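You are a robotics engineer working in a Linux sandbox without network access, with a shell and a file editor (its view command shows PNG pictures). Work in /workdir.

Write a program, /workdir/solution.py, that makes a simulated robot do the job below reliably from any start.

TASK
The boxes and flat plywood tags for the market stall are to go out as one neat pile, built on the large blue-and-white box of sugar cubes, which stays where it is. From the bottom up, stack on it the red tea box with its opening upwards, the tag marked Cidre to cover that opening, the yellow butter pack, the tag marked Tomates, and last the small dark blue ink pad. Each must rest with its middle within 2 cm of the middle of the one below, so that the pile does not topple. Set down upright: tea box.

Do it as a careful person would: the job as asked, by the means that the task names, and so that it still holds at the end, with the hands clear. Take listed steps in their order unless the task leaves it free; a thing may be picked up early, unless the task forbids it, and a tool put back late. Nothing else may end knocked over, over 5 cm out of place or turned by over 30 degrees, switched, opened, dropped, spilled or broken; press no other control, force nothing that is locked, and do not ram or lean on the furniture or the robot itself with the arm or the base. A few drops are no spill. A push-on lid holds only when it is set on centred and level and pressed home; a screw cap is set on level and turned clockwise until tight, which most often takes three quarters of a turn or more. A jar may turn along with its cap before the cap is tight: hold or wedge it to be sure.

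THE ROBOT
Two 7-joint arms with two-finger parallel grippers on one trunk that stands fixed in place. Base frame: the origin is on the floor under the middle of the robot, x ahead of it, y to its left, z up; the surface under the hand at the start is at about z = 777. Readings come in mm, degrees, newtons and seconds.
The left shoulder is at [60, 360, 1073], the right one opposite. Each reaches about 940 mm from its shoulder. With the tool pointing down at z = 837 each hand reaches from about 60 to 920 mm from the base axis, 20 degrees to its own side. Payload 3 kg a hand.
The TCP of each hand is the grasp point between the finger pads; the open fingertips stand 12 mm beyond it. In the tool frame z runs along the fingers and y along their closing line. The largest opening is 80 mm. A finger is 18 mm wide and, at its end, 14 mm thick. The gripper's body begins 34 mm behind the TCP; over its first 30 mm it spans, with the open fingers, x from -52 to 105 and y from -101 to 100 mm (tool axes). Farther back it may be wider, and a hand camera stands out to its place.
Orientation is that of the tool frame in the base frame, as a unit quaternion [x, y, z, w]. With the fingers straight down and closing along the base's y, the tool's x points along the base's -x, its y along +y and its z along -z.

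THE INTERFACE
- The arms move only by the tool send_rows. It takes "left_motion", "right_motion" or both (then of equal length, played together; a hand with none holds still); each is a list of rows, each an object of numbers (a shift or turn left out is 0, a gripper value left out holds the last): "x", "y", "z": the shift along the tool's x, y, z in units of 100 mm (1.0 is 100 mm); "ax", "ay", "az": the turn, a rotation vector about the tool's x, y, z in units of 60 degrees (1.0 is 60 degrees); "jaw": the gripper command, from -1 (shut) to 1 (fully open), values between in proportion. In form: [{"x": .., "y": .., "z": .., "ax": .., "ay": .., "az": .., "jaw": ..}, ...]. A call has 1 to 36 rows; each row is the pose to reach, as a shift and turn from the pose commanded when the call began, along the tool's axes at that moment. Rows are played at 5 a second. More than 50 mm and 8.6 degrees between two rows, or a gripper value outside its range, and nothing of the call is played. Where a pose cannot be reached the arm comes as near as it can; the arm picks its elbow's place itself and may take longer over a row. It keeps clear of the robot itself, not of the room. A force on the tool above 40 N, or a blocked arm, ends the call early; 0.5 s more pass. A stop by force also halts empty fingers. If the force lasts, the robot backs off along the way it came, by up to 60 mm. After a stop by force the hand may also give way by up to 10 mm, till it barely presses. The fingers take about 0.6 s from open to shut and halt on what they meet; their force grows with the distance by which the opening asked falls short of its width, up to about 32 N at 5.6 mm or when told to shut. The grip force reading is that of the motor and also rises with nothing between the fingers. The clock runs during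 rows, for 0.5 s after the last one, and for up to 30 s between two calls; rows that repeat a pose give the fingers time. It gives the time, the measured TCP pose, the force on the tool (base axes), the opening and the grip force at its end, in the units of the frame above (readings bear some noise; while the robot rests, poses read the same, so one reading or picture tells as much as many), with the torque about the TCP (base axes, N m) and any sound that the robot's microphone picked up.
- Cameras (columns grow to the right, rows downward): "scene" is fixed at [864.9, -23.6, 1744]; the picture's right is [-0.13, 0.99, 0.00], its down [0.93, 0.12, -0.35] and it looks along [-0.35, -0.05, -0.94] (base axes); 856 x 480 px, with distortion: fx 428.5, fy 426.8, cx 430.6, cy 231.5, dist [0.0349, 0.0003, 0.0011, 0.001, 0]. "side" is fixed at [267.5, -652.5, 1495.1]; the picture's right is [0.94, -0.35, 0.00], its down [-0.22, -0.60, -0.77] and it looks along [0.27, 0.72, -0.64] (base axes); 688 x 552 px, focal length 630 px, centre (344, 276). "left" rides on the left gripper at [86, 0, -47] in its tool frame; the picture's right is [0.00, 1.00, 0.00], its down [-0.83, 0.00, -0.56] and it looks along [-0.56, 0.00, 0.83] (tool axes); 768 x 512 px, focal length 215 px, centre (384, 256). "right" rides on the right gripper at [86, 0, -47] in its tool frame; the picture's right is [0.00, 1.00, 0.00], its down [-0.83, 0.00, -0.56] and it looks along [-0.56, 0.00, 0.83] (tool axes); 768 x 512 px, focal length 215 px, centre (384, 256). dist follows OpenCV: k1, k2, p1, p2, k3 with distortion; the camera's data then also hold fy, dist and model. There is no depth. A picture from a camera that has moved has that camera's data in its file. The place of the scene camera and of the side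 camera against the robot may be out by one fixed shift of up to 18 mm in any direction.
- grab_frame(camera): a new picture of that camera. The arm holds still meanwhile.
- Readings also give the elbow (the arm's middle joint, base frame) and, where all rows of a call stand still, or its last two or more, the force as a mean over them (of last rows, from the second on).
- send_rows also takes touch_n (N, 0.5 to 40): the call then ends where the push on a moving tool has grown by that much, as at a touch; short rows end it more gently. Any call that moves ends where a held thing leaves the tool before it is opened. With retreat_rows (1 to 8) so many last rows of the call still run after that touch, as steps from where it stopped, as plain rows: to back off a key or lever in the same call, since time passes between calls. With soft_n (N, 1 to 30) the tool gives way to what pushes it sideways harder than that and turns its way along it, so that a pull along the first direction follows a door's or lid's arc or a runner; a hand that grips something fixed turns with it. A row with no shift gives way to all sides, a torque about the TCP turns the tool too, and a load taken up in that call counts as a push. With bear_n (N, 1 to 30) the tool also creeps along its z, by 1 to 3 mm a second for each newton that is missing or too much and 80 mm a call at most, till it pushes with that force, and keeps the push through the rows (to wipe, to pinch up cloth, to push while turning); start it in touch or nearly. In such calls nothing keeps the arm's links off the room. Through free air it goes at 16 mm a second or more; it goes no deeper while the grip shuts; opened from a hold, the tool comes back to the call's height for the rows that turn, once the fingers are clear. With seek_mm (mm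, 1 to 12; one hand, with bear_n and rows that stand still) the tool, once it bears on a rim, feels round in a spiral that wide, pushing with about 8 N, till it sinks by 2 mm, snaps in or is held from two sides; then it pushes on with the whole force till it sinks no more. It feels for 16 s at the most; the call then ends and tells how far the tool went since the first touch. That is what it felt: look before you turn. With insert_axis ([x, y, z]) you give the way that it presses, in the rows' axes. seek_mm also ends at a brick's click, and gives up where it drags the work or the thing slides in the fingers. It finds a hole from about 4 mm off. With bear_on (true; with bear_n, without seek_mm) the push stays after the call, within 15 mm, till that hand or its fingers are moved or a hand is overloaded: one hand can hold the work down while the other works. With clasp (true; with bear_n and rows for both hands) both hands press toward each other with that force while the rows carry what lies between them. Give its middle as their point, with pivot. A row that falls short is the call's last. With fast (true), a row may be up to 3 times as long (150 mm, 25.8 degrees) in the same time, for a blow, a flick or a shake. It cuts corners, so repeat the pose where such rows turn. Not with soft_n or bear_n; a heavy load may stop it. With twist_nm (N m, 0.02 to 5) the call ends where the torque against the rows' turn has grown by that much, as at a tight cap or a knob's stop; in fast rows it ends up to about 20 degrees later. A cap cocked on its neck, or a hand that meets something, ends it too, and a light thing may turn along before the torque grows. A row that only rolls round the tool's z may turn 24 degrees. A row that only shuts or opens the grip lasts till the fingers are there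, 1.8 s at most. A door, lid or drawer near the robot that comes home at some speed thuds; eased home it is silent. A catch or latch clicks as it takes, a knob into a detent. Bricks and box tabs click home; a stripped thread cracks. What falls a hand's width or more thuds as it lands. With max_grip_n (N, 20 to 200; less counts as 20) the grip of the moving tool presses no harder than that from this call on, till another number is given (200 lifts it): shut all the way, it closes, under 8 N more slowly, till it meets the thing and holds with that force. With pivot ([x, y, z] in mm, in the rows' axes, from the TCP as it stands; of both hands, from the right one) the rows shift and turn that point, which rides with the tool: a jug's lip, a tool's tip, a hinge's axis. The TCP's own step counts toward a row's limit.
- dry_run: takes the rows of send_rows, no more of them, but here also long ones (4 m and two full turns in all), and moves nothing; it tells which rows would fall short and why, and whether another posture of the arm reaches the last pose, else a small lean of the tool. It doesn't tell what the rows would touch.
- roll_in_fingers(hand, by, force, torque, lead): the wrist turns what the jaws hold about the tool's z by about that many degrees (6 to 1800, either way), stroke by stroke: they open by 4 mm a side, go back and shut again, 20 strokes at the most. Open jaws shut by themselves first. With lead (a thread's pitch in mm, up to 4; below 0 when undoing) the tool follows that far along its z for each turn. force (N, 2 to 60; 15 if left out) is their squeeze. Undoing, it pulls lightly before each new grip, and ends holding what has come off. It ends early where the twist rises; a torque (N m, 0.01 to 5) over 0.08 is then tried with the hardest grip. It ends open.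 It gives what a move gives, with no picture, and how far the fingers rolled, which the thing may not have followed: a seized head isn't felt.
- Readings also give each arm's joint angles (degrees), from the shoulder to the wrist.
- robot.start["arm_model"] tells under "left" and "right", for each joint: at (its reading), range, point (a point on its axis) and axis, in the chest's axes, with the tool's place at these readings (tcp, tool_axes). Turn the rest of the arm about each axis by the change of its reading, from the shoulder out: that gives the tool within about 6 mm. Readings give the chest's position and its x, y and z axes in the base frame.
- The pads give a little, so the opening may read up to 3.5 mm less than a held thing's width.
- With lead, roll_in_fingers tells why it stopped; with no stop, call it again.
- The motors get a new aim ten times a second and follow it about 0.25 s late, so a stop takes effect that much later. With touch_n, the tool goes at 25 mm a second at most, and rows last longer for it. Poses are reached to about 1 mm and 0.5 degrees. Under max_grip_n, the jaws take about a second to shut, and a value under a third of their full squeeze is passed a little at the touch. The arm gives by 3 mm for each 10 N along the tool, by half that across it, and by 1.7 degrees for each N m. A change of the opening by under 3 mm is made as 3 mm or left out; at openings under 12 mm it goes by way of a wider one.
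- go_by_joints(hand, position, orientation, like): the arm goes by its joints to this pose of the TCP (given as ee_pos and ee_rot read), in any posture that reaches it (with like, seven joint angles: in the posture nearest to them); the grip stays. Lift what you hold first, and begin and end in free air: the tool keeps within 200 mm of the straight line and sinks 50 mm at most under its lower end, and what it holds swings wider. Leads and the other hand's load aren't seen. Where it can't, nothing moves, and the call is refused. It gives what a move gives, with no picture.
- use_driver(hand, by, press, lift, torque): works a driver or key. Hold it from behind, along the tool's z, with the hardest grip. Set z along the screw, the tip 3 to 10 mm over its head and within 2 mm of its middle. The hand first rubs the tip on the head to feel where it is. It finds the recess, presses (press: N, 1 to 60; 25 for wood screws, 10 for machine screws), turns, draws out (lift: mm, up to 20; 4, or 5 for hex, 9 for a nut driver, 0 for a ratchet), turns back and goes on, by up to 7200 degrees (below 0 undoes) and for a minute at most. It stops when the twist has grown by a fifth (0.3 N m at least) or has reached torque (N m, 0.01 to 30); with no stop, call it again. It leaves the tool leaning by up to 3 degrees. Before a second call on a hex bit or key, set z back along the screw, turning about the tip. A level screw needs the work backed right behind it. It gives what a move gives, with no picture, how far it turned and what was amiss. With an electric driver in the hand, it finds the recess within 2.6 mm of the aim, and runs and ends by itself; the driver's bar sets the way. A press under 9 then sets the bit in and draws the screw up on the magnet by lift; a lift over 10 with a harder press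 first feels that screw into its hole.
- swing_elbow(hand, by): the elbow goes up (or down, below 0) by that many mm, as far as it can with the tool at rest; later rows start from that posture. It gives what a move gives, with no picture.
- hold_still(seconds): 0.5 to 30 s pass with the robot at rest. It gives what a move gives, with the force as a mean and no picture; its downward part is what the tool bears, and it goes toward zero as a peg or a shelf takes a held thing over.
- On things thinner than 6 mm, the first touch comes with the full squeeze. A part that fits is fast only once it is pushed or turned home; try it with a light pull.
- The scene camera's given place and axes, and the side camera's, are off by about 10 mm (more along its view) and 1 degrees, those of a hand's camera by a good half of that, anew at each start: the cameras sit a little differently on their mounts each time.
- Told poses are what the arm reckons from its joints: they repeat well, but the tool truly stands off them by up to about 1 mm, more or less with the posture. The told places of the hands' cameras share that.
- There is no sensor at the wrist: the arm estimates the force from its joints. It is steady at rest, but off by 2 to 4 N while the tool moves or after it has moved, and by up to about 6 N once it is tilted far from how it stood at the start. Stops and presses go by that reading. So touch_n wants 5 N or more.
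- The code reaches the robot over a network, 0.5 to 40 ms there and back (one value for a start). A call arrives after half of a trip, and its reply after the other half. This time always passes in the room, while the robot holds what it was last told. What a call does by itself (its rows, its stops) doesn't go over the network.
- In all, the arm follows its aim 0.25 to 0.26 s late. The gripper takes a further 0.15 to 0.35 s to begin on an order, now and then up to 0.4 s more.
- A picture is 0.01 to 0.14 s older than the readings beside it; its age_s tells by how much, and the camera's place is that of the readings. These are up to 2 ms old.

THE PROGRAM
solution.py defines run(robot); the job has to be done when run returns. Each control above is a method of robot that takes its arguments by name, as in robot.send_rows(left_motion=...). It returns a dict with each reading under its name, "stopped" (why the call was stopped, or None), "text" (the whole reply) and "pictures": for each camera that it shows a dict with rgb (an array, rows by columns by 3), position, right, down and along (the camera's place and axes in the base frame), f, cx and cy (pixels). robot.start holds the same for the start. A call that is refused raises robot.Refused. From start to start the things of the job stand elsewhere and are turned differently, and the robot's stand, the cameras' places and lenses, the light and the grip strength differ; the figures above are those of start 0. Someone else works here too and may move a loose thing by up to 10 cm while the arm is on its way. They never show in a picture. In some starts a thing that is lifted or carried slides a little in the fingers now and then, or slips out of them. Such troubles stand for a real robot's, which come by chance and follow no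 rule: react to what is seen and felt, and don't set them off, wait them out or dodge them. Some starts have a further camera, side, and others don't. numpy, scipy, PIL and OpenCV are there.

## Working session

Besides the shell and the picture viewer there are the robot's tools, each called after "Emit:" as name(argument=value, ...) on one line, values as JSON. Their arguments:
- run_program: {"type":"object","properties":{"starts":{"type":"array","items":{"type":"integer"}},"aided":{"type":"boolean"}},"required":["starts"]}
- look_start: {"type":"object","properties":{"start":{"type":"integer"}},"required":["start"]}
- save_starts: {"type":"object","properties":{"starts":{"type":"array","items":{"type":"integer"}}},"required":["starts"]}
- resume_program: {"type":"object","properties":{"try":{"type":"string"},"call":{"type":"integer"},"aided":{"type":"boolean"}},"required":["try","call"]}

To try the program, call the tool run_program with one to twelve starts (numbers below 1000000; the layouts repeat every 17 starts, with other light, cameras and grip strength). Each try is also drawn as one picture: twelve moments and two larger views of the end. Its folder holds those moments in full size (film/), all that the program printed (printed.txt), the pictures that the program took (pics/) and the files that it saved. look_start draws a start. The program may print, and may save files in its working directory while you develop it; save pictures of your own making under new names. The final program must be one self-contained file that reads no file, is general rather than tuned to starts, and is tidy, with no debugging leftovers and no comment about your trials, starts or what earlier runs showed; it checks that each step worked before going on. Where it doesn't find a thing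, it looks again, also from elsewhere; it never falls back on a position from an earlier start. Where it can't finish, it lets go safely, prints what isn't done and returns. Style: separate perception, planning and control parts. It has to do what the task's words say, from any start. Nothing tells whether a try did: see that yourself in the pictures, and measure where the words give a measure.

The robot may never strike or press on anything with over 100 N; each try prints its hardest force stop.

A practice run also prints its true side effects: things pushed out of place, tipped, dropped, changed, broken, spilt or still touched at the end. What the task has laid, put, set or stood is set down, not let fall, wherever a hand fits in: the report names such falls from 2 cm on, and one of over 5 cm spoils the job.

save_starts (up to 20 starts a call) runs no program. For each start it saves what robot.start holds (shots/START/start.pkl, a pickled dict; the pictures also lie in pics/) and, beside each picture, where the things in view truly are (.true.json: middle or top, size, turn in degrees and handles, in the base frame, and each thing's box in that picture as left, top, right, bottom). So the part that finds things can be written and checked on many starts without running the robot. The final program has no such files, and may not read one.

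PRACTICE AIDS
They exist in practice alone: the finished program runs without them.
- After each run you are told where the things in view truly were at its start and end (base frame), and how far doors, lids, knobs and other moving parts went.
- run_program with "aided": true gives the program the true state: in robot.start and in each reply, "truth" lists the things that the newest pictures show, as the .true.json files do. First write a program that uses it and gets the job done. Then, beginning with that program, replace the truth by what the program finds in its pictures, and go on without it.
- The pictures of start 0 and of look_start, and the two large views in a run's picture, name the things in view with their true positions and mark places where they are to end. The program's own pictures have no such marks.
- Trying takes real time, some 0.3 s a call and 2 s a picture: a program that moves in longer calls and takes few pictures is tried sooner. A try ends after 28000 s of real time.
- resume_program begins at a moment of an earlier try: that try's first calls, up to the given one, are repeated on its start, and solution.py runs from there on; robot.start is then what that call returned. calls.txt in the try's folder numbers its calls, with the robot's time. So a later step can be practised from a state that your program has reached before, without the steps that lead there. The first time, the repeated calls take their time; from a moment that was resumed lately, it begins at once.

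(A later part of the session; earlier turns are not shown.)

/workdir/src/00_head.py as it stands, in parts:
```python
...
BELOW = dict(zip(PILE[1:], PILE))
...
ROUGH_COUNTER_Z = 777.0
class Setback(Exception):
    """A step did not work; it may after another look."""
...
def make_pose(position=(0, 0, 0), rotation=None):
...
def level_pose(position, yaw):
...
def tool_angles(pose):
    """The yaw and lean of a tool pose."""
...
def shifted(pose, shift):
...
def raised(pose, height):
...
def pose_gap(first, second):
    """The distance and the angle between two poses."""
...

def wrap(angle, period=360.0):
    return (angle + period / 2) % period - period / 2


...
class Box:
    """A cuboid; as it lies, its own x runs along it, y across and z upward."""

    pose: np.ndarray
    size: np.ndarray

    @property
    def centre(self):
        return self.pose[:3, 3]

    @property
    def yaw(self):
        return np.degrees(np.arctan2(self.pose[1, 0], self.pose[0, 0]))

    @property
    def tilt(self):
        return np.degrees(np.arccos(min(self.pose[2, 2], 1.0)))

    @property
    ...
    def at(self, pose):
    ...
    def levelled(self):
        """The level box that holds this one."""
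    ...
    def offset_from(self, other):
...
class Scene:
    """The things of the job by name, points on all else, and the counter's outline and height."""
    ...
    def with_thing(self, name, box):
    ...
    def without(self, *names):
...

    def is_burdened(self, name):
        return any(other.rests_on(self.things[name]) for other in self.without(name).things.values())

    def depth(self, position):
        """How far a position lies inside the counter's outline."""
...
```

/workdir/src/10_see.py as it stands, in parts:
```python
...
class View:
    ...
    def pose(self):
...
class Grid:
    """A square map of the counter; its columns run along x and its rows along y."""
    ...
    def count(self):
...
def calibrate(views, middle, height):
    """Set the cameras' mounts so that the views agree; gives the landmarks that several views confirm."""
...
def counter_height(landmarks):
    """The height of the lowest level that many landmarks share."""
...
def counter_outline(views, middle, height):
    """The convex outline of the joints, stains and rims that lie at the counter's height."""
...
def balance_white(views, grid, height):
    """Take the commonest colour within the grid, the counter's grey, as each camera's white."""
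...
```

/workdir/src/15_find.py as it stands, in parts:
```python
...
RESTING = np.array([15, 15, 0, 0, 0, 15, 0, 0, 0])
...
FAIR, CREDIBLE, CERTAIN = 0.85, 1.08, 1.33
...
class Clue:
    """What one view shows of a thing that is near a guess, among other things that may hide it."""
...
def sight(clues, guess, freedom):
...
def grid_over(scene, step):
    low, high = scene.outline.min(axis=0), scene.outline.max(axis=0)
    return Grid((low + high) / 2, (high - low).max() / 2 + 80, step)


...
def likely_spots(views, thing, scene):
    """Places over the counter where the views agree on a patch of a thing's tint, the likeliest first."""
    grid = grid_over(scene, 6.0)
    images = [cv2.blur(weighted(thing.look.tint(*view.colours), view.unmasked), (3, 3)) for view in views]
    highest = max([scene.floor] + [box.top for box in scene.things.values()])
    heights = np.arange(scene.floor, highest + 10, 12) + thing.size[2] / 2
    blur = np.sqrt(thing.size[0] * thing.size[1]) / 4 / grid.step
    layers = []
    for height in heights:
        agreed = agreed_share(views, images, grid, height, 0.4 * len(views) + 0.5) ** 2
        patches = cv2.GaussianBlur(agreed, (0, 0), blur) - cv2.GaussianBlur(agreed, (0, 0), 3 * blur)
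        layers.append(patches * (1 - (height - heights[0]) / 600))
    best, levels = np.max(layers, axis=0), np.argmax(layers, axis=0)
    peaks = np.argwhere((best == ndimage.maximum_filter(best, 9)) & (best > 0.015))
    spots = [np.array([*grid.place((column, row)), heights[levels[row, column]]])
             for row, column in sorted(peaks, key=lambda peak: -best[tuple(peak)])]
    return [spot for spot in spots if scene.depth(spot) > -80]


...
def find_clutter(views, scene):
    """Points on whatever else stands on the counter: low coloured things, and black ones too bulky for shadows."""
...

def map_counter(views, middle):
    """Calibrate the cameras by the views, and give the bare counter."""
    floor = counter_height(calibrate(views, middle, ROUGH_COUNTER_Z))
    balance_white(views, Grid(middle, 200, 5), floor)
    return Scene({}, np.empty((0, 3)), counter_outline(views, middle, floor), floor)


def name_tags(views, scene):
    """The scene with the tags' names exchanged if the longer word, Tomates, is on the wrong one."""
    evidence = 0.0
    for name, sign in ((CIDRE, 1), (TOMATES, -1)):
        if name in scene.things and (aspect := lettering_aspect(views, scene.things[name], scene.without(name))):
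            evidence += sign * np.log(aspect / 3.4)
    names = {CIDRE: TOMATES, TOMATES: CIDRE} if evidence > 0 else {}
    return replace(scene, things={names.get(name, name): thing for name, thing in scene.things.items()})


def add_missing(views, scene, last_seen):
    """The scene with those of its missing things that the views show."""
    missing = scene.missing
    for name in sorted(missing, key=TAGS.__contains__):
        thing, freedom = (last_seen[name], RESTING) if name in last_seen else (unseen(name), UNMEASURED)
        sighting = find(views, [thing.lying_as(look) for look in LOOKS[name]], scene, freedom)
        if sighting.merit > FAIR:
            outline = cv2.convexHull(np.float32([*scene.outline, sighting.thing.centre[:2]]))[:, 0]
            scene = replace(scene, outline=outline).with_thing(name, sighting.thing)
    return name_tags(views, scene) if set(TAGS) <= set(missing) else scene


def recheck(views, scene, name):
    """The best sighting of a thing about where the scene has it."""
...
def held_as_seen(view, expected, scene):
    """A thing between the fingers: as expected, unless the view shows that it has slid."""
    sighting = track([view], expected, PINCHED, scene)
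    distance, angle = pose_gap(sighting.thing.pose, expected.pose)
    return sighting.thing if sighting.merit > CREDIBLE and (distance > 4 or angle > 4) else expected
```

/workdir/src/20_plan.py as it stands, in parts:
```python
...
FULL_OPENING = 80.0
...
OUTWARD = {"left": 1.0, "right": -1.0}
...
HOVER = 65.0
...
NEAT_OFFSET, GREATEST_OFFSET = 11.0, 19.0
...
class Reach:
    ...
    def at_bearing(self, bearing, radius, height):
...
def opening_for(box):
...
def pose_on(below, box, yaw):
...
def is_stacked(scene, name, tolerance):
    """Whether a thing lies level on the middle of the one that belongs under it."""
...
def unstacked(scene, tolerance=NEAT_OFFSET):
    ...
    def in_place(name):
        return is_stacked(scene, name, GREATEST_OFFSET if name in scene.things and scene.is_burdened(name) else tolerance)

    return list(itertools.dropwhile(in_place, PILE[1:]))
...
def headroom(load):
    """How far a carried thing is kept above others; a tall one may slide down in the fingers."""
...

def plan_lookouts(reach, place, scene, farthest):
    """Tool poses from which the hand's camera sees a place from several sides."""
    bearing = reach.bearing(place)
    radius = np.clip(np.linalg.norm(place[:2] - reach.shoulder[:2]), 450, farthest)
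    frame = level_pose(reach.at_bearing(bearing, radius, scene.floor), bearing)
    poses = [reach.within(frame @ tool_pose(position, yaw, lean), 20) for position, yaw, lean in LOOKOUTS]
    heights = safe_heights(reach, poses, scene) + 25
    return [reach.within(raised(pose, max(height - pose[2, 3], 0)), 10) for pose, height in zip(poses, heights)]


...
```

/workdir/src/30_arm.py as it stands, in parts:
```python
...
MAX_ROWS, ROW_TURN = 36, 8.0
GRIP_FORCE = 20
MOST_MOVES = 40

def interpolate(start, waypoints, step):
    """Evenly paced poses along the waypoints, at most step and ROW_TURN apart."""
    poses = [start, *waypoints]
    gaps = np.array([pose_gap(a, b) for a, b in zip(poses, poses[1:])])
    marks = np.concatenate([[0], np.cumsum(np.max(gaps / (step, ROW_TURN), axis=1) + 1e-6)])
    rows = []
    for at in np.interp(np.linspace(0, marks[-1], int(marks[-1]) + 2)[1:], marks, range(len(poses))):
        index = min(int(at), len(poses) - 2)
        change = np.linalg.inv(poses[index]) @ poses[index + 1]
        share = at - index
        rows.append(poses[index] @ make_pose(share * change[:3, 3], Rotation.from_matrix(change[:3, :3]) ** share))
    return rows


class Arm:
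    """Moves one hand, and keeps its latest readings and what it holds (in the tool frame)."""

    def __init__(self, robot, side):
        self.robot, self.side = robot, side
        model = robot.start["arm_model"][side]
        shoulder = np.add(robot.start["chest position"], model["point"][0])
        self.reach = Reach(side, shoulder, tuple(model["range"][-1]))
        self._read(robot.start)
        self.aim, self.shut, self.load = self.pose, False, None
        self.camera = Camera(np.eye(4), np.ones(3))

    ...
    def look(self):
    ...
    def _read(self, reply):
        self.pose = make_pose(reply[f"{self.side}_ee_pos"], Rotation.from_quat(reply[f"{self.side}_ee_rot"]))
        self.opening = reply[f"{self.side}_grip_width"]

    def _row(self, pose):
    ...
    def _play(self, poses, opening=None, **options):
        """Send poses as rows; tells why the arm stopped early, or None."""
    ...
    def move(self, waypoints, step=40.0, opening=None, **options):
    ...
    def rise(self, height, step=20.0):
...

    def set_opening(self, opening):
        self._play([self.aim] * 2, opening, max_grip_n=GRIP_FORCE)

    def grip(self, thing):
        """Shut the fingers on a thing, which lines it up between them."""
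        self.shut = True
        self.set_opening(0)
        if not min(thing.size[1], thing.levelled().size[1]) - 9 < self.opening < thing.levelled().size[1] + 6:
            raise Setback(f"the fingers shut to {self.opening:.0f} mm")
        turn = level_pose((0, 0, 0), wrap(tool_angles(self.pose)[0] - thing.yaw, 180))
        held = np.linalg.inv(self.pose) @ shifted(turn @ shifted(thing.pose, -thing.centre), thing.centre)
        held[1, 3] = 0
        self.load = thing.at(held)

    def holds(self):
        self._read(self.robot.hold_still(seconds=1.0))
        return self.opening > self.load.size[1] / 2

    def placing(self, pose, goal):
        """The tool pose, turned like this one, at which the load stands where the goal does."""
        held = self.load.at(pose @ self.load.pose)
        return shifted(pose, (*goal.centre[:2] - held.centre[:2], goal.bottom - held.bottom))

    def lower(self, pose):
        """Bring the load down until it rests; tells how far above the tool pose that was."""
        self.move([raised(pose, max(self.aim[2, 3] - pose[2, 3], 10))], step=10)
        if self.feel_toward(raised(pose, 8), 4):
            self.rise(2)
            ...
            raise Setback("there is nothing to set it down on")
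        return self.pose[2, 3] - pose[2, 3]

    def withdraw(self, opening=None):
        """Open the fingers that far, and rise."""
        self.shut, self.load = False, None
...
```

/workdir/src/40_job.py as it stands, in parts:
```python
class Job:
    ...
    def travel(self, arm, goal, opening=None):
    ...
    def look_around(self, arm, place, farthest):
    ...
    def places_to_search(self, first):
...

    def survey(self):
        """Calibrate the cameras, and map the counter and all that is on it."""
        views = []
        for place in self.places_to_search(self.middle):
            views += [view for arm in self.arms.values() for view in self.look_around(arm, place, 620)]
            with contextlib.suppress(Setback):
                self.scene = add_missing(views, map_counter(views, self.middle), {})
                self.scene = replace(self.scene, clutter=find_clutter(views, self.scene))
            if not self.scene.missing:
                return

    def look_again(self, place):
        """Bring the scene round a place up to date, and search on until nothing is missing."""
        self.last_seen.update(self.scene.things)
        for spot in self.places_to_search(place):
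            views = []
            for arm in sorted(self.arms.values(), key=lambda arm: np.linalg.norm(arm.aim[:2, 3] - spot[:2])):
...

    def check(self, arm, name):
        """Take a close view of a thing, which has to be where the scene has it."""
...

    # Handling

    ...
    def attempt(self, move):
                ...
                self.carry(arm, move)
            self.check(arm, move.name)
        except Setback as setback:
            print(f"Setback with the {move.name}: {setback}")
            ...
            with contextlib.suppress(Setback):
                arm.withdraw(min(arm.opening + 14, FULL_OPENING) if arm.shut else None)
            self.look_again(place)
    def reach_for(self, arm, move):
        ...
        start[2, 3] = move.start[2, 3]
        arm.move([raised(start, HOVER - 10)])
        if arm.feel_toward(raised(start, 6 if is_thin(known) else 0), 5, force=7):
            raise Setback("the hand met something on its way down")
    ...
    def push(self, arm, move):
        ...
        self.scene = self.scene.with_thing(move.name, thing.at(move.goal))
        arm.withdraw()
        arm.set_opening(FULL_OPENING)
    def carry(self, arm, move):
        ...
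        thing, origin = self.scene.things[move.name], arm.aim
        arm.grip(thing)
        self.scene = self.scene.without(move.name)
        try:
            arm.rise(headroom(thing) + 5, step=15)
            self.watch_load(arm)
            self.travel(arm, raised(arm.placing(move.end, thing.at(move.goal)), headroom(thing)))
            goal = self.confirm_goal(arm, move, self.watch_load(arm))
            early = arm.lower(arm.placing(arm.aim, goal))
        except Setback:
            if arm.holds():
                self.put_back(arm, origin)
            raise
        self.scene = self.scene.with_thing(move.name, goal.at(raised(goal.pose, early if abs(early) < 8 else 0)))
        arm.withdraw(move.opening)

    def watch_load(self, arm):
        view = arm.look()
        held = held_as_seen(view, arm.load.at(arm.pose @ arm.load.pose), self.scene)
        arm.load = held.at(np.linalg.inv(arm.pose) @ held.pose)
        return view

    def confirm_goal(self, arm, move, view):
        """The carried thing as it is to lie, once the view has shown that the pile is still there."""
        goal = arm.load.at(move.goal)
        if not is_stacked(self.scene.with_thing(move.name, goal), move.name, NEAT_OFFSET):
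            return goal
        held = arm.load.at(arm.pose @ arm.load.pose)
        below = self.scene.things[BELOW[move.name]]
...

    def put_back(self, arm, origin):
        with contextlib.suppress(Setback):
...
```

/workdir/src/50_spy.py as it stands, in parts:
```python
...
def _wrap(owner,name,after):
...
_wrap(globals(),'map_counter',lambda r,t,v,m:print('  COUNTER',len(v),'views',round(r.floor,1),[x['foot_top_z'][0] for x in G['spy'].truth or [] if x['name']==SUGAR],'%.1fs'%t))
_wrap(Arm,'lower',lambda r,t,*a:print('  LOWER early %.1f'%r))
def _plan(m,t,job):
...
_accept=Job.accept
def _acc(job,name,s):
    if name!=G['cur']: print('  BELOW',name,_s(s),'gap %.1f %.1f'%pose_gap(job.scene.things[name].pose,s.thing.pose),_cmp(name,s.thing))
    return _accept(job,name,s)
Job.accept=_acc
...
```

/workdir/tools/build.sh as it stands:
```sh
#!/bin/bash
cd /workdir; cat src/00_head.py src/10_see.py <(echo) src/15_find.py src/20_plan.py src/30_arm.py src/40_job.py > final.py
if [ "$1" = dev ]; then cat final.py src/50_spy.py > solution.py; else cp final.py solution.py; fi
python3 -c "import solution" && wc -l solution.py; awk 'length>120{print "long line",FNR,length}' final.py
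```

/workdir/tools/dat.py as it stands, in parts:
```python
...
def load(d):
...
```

Emit:
resume_program(try="009_start24", call=246)

```text
start 24: the program ran to its end; ended at 331 s after 32 calls; force stops 0; side effects: cold butter block is still touched; picture: runs/010_start24/film.png
truly, at the start (base frame, mm): tea box middle [875.0, 115.0, 808.0], turned -40.0 degrees; sugar box middle [714.0, -79.0, 796.0], turned -34.0 degrees; plywood crate tag middle [665.0, 168.0, 770.0], turned -40.0 degrees; butter pack middle [700.0, -253.0, 789.0], turned -40.0 degrees; plywood crate tag middle [552.0, 211.0, 770.0], turned -40.0 degrees; ink pad middle [576.0, -132.0, 776.0], turned -40.0 degrees; brown door handle middle [654.0, -615.0, 1041.0], turned to -0.0 degrees (shut 0.0, open 35.0); clothes peg jaw middle [733.0, 262.0, 774.0], turned to -0.0 degrees (shut 0.0, open 17.0); clothes peg jaw middle [731.0, 323.0, 774.0], turned to -0.0 degrees (shut 0.0, open 17.0); clothes peg middle [742.0, 266.0, 774.0], turned -60.0 degrees; clothes peg middle [733.0, 332.0, 774.0], turned -10.0 degrees; ashtray middle [780.0, -369.0, 813.0], turned -40.0 degrees; clothes peg middle [767.0, 221.0, 774.0], turned 35.0 degrees; clothes peg jaw middle [772.0, 213.0, 774.0], turned to -0.0 degrees (shut 0.0, open 17.0); clothes peg jaw middle [801.0, 316.0, 774.0], turned to -0.0 degrees (shut 0.0, open 17.0); clothes peg middle [806.0, 323.0, 774.0], turned -30.0 degrees
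truly, at the end (base frame, mm): tea box middle [716.0, -80.0, 862.0], turned -34.0 degrees; sugar box middle [714.0, -79.0, 796.0], turned -34.0 degrees; plywood crate tag middle [714.0, -78.0, 902.0], turned -33.0 degrees; butter pack middle [700.0, -253.0, 815.0], turned -40.0 degrees; plywood crate tag middle [552.0, 211.0, 770.0], turned -40.0 degrees; ink pad middle [523.0, -154.0, 776.0], turned -40.0 degrees; ashtray middle [780.0, -369.0, 813.0], turned -40.0 degrees; date stamp middle [881.0, -86.0, 805.0], turned -40.0 degrees
truly, parts that move: brown door handle turns from 0 (shut) to 35 (open) degrees: -0 at the start, -0 to -0 on the way, -0 at the end; clothes peg jaw turns from 0 (shut) to 17 (open) degrees: -0 at the start, -0 to -0 on the way, -0 at the end; clothes peg jaw turns from 0 (shut) to 17 (open) degrees: -0 at the start, -0 to -0 on the way, -0 at the end; clothes peg jaw turns from 0 (shut) to 17 (open) degrees: -0 at the start, -0 to -0 on the way, -0 at the end; clothes peg jaw turns from 0 (shut) to 17 (open) degrees: -0 at the start, -0 to -0 on the way, -0 at the end; clothes peg jaw turns from 0 (shut) to 17 (open) degrees: -0 at the start, -0 to -0 on the way, -0 at the end; brown door turns from 0 (shut) to 92 (open) degrees: 0 at the start, 0 to 0 on the way, 0 at the end
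70 70 2 t 288.6 w 69.9 g 0.1 [0.9, 1.8, 2.5]  
66 66 2 t 290.1 w 65.9 g 0.0 [0.9, 1.7, 2.6]  
66 66 2 t 291.0 w 65.9 g 0.1 [0.9, 1.8, 2.6]  
65 65 2 t 291.9 w 65.9 g 0.0 [0.8, 1.8, 2.5]  
64.5 64.5 2 t 292.9 w 65.9 g 0.1 [0.9, 1.8, 2.6]  
69.5 65 4 t 294.6 w 64.9 g 0.1 [0.8, 1.8, 2.6]  
65 65 2 t 295.6 w 64.9 g 0.0 [0.9, 1.8, 2.6]  
68.5 64 4 t 297.1 w 64.0 g 0.0 [0.8, 1.7, 2.5]  
64 64 2 t 298.1 w 64.0 g 0.1 [0.8, 1.8, 2.6]  
67.5 63 4 t 299.8 w 62.9 g 0.1 [0.8, 1.7, 2.5]  
63 63 2 t 300.8 w 62.9 g 0.1 [0.7, 1.7, 2.5]  
67.0 62.5 4 t 302.7 w 62.9 g 0.1 [0.7, 1.9, 2.6]  
62.5 62.5 2 t 303.7 w 62.9 g 0.0 [0.8, 1.8, 2.5]  
66.5 62 4 t 305.4 w 62.1 g 0.3 [0.3, 1.6, 2.6]  
62 62 2 t 306.4 w 62.1 g 0.2 [0.3, 1.4, 2.6]  
66.0 61.5 4 t 308.1 w 61.8 g 1.2 [0.8, 1.9, 2.6]  
61.5 61.5 2 t 309.1 w 61.8 g 1.2 [0.9, 1.9, 2.6]  
65.5 61 4 t 310.8 w 61.6 g 1.9 [0.8, 1.8, 2.7]  
61 61 2 t 311.8 w 61.6 g 2.0 [0.8, 1.8, 2.7]  
65.0 60.5 4 t 313.5 w 61.6 g 1.7 [0.6, 1.7, 2.6]  
60.5 60.5 2 t 314.4 w 61.6 g 2.1 [0.4, 1.7, 2.7]  
64.5 60 4 t 316.0 w 61.4 g 4.0 [0.9, 1.8, 2.8]  
60 60 2 t 316.9 w 61.4 g 3.8 [0.8, 1.5, 2.9]  
64.0 59.5 4 t 319.0 w 61.2 g 4.1 [0.9, 1.9, 2.7]  
59.5 59.5 2 t 319.9 w 61.2 g 3.4 [1.0, 2.0, 2.7]  
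63.5 59 4 t 321.7 w 61.1 g 4.1 [0.2, 1.5, 2.8]  
59 59 2 t 322.6 w 61.1 g 4.5 [0.7, 1.9, 2.8]  
66.5 62 4 t 324.6 w 62.1 g 0.0 [0.6, 1.9, 2.7]  
65.5 61 4 t 326.3 w 61.8 g 1.3 [0.7, 1.9, 2.8]  
65.0 60.5 4 t 327.9 w 61.6 g 1.5 [0.7, 1.9, 2.8]  
60.5 60.5 3 t 329.0 w 62.0 g 2.7 [-0.3, 1.0, -3.7]  
60.5 60.5 5 t 330.6 w 62.0 g 3.0 [-1.1, 1.4, -3.1]
```

```bash
cd /workdir && cat > solution.py <<'E'
def run(robot):
    side='right'
    def go(*ws,z=0,**k):
        o=robot.send_rows(**{side+'_motion':[{'jaw':w/40-1,'z':z*(i+1)/len(ws)} for i,w in enumerate(ws)]},**k)
        print(ws[-1],len(ws),k or '','t',o['time_s'],'w',o[side+'_grip_width'],'g',o[side+'_grip_force'],o['stopped'] or '',o.get('heard') or '')
        return o[side+'_grip_force']
    for lim,step in ((20,3),(200,3),(20,1.5)):
        go(72,72,max_grip_n=lim); w=60
        while go(w,w)<10 and w>44: w-=step
        go(w,w,w,w,w)
    for w in (57,55,53):
        go(74,74,max_grip_n=20); go(w,w); go(w,w)
    go(w,w,w,z=-.3); go(w,w,w,w,w); go(w,w,w,z=.3); go(74,74); go(74,74,z=-.5)
E
```

```text
(no output)
```

Emit:
resume_program(try="009_start24", call=246)

```text
start 24: the program ran to its end; ended at 326 s after 30 calls; force stops 0; side effects: none; picture: runs/011_start24/film.png
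truly, at the start (base frame, mm): tea box middle [875.0, 115.0, 808.0], turned -40.0 degrees; sugar box middle [714.0, -79.0, 796.0], turned -34.0 degrees; plywood crate tag middle [665.0, 168.0, 770.0], turned -40.0 degrees; butter pack middle [700.0, -253.0, 789.0], turned -40.0 degrees; plywood crate tag middle [552.0, 211.0, 770.0], turned -40.0 degrees; ink pad middle [576.0, -132.0, 776.0], turned -40.0 degrees; brown door handle middle [654.0, -615.0, 1041.0], turned to -0.0 degrees (shut 0.0, open 35.0); clothes peg jaw middle [733.0, 262.0, 774.0], turned to -0.0 degrees (shut 0.0, open 17.0); clothes peg jaw middle [731.0, 323.0, 774.0], turned to -0.0 degrees (shut 0.0, open 17.0); clothes peg middle [742.0, 266.0, 774.0], turned -60.0 degrees; clothes peg middle [733.0, 332.0, 774.0], turned -10.0 degrees; ashtray middle [780.0, -369.0, 813.0], turned -40.0 degrees; clothes peg middle [767.0, 221.0, 774.0], turned 35.0 degrees; clothes peg jaw middle [772.0, 213.0, 774.0], turned to -0.0 degrees (shut 0.0, open 17.0); clothes peg jaw middle [801.0, 316.0, 774.0], turned to -0.0 degrees (shut 0.0, open 17.0); clothes peg middle [806.0, 323.0, 774.0], turned -30.0 degrees
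truly, at the end (base frame, mm): tea box middle [716.0, -80.0, 862.0], turned -34.0 degrees; sugar box middle [714.0, -79.0, 796.0], turned -34.0 degrees; plywood crate tag middle [714.0, -78.0, 902.0], turned -33.0 degrees; butter pack middle [701.0, -252.0, 789.0], turned -40.0 degrees; plywood crate tag middle [552.0, 211.0, 770.0], turned -40.0 degrees; ink pad middle [523.0, -154.0, 776.0], turned -40.0 degrees; ashtray middle [780.0, -369.0, 813.0], turned -40.0 degrees; date stamp middle [881.0, -86.0, 805.0], turned -40.0 degrees
truly, parts that move: brown door handle turns from 0 (shut) to 35 (open) degrees: -0 at the start, -0 to -0 on the way, -0 at the end; clothes peg jaw turns from 0 (shut) to 17 (open) degrees: -0 at the start, -0 to -0 on the way, -0 at the end; clothes peg jaw turns from 0 (shut) to 17 (open) degrees: -0 at the start, -0 to -0 on the way, -0 at the end; clothes peg jaw turns from 0 (shut) to 17 (open) degrees: -0 at the start, -0 to -0 on the way, -0 at the end; clothes peg jaw turns from 0 (shut) to 17 (open) degrees: -0 at the start, -0 to -0 on the way, -0 at the end
72 2 {'max_grip_n': 20} t 288.7 w 71.9 g 0.0  
60 2  t 290.1 w 61.4 g 3.0  
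57 2  t 291.4 w 60.5 g 8.9  
54 2  t 293.3 w 59.9 g 13.4  
54 5  t 294.8 w 59.9 g 13.0  
72 2 {'max_grip_n': 200} t 296.0 w 71.9 g 0.1  
60 2  t 297.1 w 61.4 g 2.8  
57 2  t 298.2 w 60.5 g 8.8  
54 2  t 299.9 w 59.8 g 13.3  
54 5  t 301.5 w 59.9 g 13.7  
72 2 {'max_grip_n': 20} t 302.6 w 71.9 g 0.1  
60 2  t 303.9 w 61.2 g 3.1  
58.5 2  t 305.3 w 60.8 g 5.3  
57.0 2  t 306.6 w 60.5 g 7.9  
55.5 2  t 307.6 w 60.1 g 11.8  
55.5 5  t 309.1 w 60.1 g 12.2  
74 2 {'max_grip_n': 20} t 310.5 w 74.0 g 0.1  
57 2  t 312.0 w 60.5 g 8.3  
57 2  t 313.0 w 60.5 g 8.8  
74 2 {'max_grip_n': 20} t 314.3 w 74.4 g 0.0  
55 2  t 315.7 w 59.9 g 12.9  
55 2  t 316.6 w 59.9 g 12.7  
74 2 {'max_grip_n': 20} t 318.0 w 73.8 g 0.1  
53 2  t 319.1 w 59.1 g 16.4  
53 2  t 320.1 w 59.1 g 16.5  
53 3  t 321.2 w 59.1 g 16.2  
53 5  t 322.8 w 59.1 g 15.8  
53 3  t 323.9 w 59.1 g 16.1  
74 2  t 325.2 w 74.1 g 0.0  
74 2  t 326.2 w 74.1 g 0.1
```

```bash
cd /workdir && cat > tools/ed.py <<'E'
H,S,F,P,A,J,SPY=['/workdir/src/'+n for n in('00_head.py','10_see.py','15_find.py','20_plan.py','30_arm.py','40_job.py','50_spy.py')]
def sub(f,a,b):
    s=open(f).read(); assert s.count(a)==1,(f,s.count(a),a); open(f,'w').write(s.replace(a,b))
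def between(f,a,z,b):
    s=open(f).read(); assert s.count(a)==1,(f,s.count(a),a); i=s.index(a); j=s.index(z,i+1) if z else len(s); open(f,'w').write(s[:i]+b+s[j:])
E
python3 - <<'E'
exec(open('/workdir/tools/ed.py').read())
sub(A,'GRIP_FORCE = 20\n','GRIP_FORCE, GRIP_LIMIT, GRIP_PER_MM = 13.0, 20, 2.4\n')
sub(A,'''        self.opening = reply[f"{self.side}_grip_width"]
''','''        self.opening, self.grip_force = reply[f"{self.side}_grip_width"], reply[f"{self.side}_grip_force"]
''')
sub(A,'self.aim, self.shut, self.load = self.pose, False, None','self.aim, self.asked_opening, self.load = self.pose, self.opening, None')
between(A,'    def set_opening','    def placing','''    def set_opening(self, opening):
        self.asked_opening = min(opening, FULL_OPENING)
        self._play([self.aim] * 2, self.asked_opening, max_grip_n=GRIP_LIMIT)

    def grip(self, thing):
        """Close the fingers on a thing, which lines it up between them."""
        turn = level_pose((0, 0, 0), wrap(tool_angles(self.pose)[0] - thing.yaw, 180))
        held = np.linalg.inv(self.pose) @ shifted(turn @ shifted(thing.pose, -thing.centre), thing.centre)
        held[1, 3] = 0
        self.load = thing.at(held)
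        self.set_opening(thing.levelled().size[1] - 2)
        self.squeeze()

    def squeeze(self):
        """Narrow the opening until the fingers hold the load firmly, yet too gently to dent it."""
        while self.grip_force < GRIP_FORCE - 1.5:
            if self.asked_opening < self.load.size[1] - 20:
                raise Setback("there is nothing between the fingers")
            self.set_opening(self.asked_opening - min((GRIP_FORCE - self.grip_force) / GRIP_PER_MM, 4.5))

    def holds(self):
        self._read(self.robot.hold_still(seconds=1.0))
        return self.grip_force > 2

''')
sub(A,'''        """Bring the load down until it rests; tells how far above the tool pose that was."""''','''        """Bring the load down until it rests, with the tool at about this pose."""''')
sub(A,'''        return self.pose[2, 3] - pose[2, 3]
''','')
between(A,'    def withdraw',None,'''    def withdraw(self):
        """Let go of the load, if there is one, and rise."""
        if self.load is not None:
            self.set_opening(max(opening_for(self.load), self.opening + 8))
            self.load = None
        self.rise(HOVER)


''')
sub(F,'(distance > 4 or angle > 4)','(distance > 8 or angle > 7)')
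sub(F,'(high - low).max() / 2 + 80','(high - low).max() / 2 + 150')
sub(F,'scene.depth(spot) > -80','scene.depth(spot) > -150')
between(F,'def map_counter','def name_tags','''def map_counter(views, middle):
    """Calibrate the cameras by the views, and give the bare counter."""
    floor = counter_height(calibrate(views, middle, ROUGH_COUNTER_Z))
    balance_white(views, Grid(middle, 200, 5), floor)
    return Scene({}, np.empty((0, 3)), counter_outline(views, middle, floor), floor)


''')
sub(F,'''            outline = cv2.convexHull(np.float32([*scene.outline, sighting.thing.centre[:2]]))[:, 0]
            scene = replace(scene, outline=outline).with_thing(name, sighting.thing)
''','''            scene = scene.with_thing(name, sighting.thing).extended([sighting.thing.centre[:2]])
''')
sub(H,'''    def is_burdened''','''    def extended(self, places):
        """The scene with these places taken into the counter's outline."""
        return replace(self, outline=cv2.convexHull(np.float32([*self.outline, *places]))[:, 0])

    def is_burdened''')
between(P,'def plan_lookouts','    poses = [reach','''def plan_lookouts(reach, place, scene, farthest):
    """Tool poses, clear of the other arm's shoulder, from which the camera sees a place from several sides."""
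    radius = np.clip(np.linalg.norm(place[:2] - reach.shoulder[:2]), 450, farthest)
    for bearing in reach.bearing(place) + OUTWARD[reach.side] * np.arange(0, 45, 4):
        frame = level_pose(reach.at_bearing(bearing, radius, scene.floor), bearing)
        if np.linalg.norm(frame[:2, 3] - reach.shoulder[:2] * (1, -1)) > 430:
            break
''')
sub(P,'''        return is_stacked(scene, name, GREATEST_OFFSET if name in scene.things and scene.is_burdened(name) else tolerance)
''','''        buried = name in scene.things and scene.is_burdened(name)
        return is_stacked(scene, name, GREATEST_OFFSET if buried else tolerance)
''')
between(J,'    def survey','    def look_again','''    def survey(self):
        """Calibrate the cameras, and map the counter and all that is on it."""
        rounds = []
        for place in self.places_to_search(self.middle):
            views = [view for arm in self.arms.values() for view in self.look_around(arm, place, 620)]
            with contextlib.suppress(Setback):
                counter = map_counter(views, place)
                self.scene = add_missing(views, self.scene.extended(counter.outline) if rounds else counter, {})
                rounds.append(views)
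            if not self.scene.missing:
                break
        if not rounds:
            raise Setback("the pictures show too little of the counter")
        self.scene = replace(self.scene, clutter=np.vstack([find_clutter(views, self.scene) for views in rounds]))

''')
between(J,'    def check(','    # Handling','''    def measure(self, view, name, weight):
        """Correct a thing's place by a clear, close view of it."""
        self.accept(name, recheck([view], self.scene, name), weight)

    def confirm(self, view, name, weight, *screens):
        """Make sure that a thing is still in its place, by a view that may show just a part of it."""
        known = self.scene.things[name]
        clue = Clue(view, known, [*self.scene.without(name).things.values(), *screens])
        self.accept(name, sight([clue], known, RESTING), weight)

    def accept(self, name, sighting, weight):
        """Move a thing that share of the way to a sighting, which has to bear the scene out."""
        known = self.scene.things[name]
        if sighting.merit > FAIR and max(pose_gap(known.pose, sighting.thing.pose)) < 9:
            self.scene = self.scene.with_thing(name, known.at(blend(known.pose, sighting.thing.pose, weight)))
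        # A thing that was missed at this place before has since been found there from several sides.
        elif name not in self.missed or self.missed[name].offset_from(known) > 5:
            self.missed[name] = known
            raise Setback(f"the {name} does not show where it should be")

''')
sub(J,'''            self.check(arm, move.name)
        except''','''            self.measure(arm.look(), move.name, 0.6)
        except''')
sub(J,'arm.withdraw(min(arm.opening + 14, FULL_OPENING) if arm.shut else None)','arm.withdraw()')
sub(J,'''        self.check(arm, move.name)
        start''','''        self.measure(arm.look(), move.name, 0.9)
        start''')
sub(J,"        arm.move([raised(start, HOVER - 10)])\n","        arm.move([raised(start, HOVER - 15)])\n")
sub(J,'self.check(arm, move.name)','self.confirm(arm.look(), move.name, 0.0)')
between(J,'''        arm.grip(thing)
''','    def put_back','''        arm.grip(thing)
        self.scene = self.scene.without(move.name)
        goal = thing.at(move.goal)
        try:
            arm.rise(headroom(thing) + 5, step=15)
            self.watch_load(arm)
            self.travel(arm, raised(arm.placing(move.end, goal), headroom(thing)))
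            view = self.watch_load(arm)
            if is_stacked(self.scene.with_thing(move.name, goal), move.name, NEAT_OFFSET):
                self.confirm(view, BELOW[move.name], 0.4, arm.held)
                goal = goal.at(pose_on(self.scene.things[BELOW[move.name]], goal, goal.yaw))
            arm.lower(arm.placing(arm.aim, goal))
        except Setback:
            if arm.holds():
                self.put_back(arm, origin)
            raise
        self.scene = self.scene.with_thing(move.name, goal)
        arm.withdraw()

    def watch_load(self, arm):
        """Feel and see whether the load has slid in the fingers; gives the view."""
        arm.squeeze()
        view = arm.look()
        arm.load = arm.load.at(np.linalg.inv(arm.pose) @ held_as_seen(view, arm.held, self.scene).pose)
        return view

''')
sub(A,'''    def holds(self):''','''    @property
    def held(self):
        return self.load.at(self.pose @ self.load.pose)

    def holds(self):''')
sub(H,'def wrap(angle','''def blend(first, second, share):
    """The pose that share of the way from the first to the second."""
    change = np.linalg.inv(first) @ second
    return first @ make_pose(share * change[:3, 3], Rotation.from_matrix(change[:3, :3]) ** share)


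def wrap(angle''')
between(A,'''    rows = []
''','class Arm','''    stations = np.interp(np.linspace(0, marks[-1], int(marks[-1]) + 2)[1:-1], marks, range(len(poses)))
    return [blend(poses[int(station)], poses[int(station) + 1], station % 1) for station in stations] + poses[-1:]


''')
sub(SPY,"_wrap(Arm,'lower',lambda r,t,*a:print('  LOWER early %.1f'%r))","_wrap(Arm,'lower',lambda r,t,a,p:print('  LOWER early %.1f'%(a.pose-p)[2,3]))")
sub(SPY,"def _acc(job,name,s):","def _acc(job,name,s,w):")
sub(SPY,"if name!=G['cur']: print('  BELOW',name","if w<.5: print('  CONFIRM',name")
sub(SPY,"_accept(job,name,s)","_accept(job,name,s,w)")
sub(SPY,"""w={o[side+'_grip_width']}\"""","""w={o[side+'_grip_width']} g={o[side+'_grip_force']}\"""")
E
tools/build.sh dev
cat > tools/sum.sh <<'E'
#!/bin/bash
cd /workdir; tools/keep.sh
for d in runs/$1_start*; do echo "== ${d#runs/} plans: $(grep '^PLAN' $d/printed.txt | awk '{printf "%s%s ", substr($3=="tag"?$4:$3,1,3), $5=="STACK"?"":"/"$5}')"; grep 'Setback\|BIGERR\|MOVED\|dry\|CRASH\|crack\|NO PLAN\|Not stacked\|Stopping\|not found' $d/printed.txt | sed 's/; the commanded.*//; s/stopped in row//; s/Setback with the/SB/' | cut -c1-140 | head -${2:-12}; done
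E
chmod +x tools/sum.sh
```

```text
1778 solution.py
```

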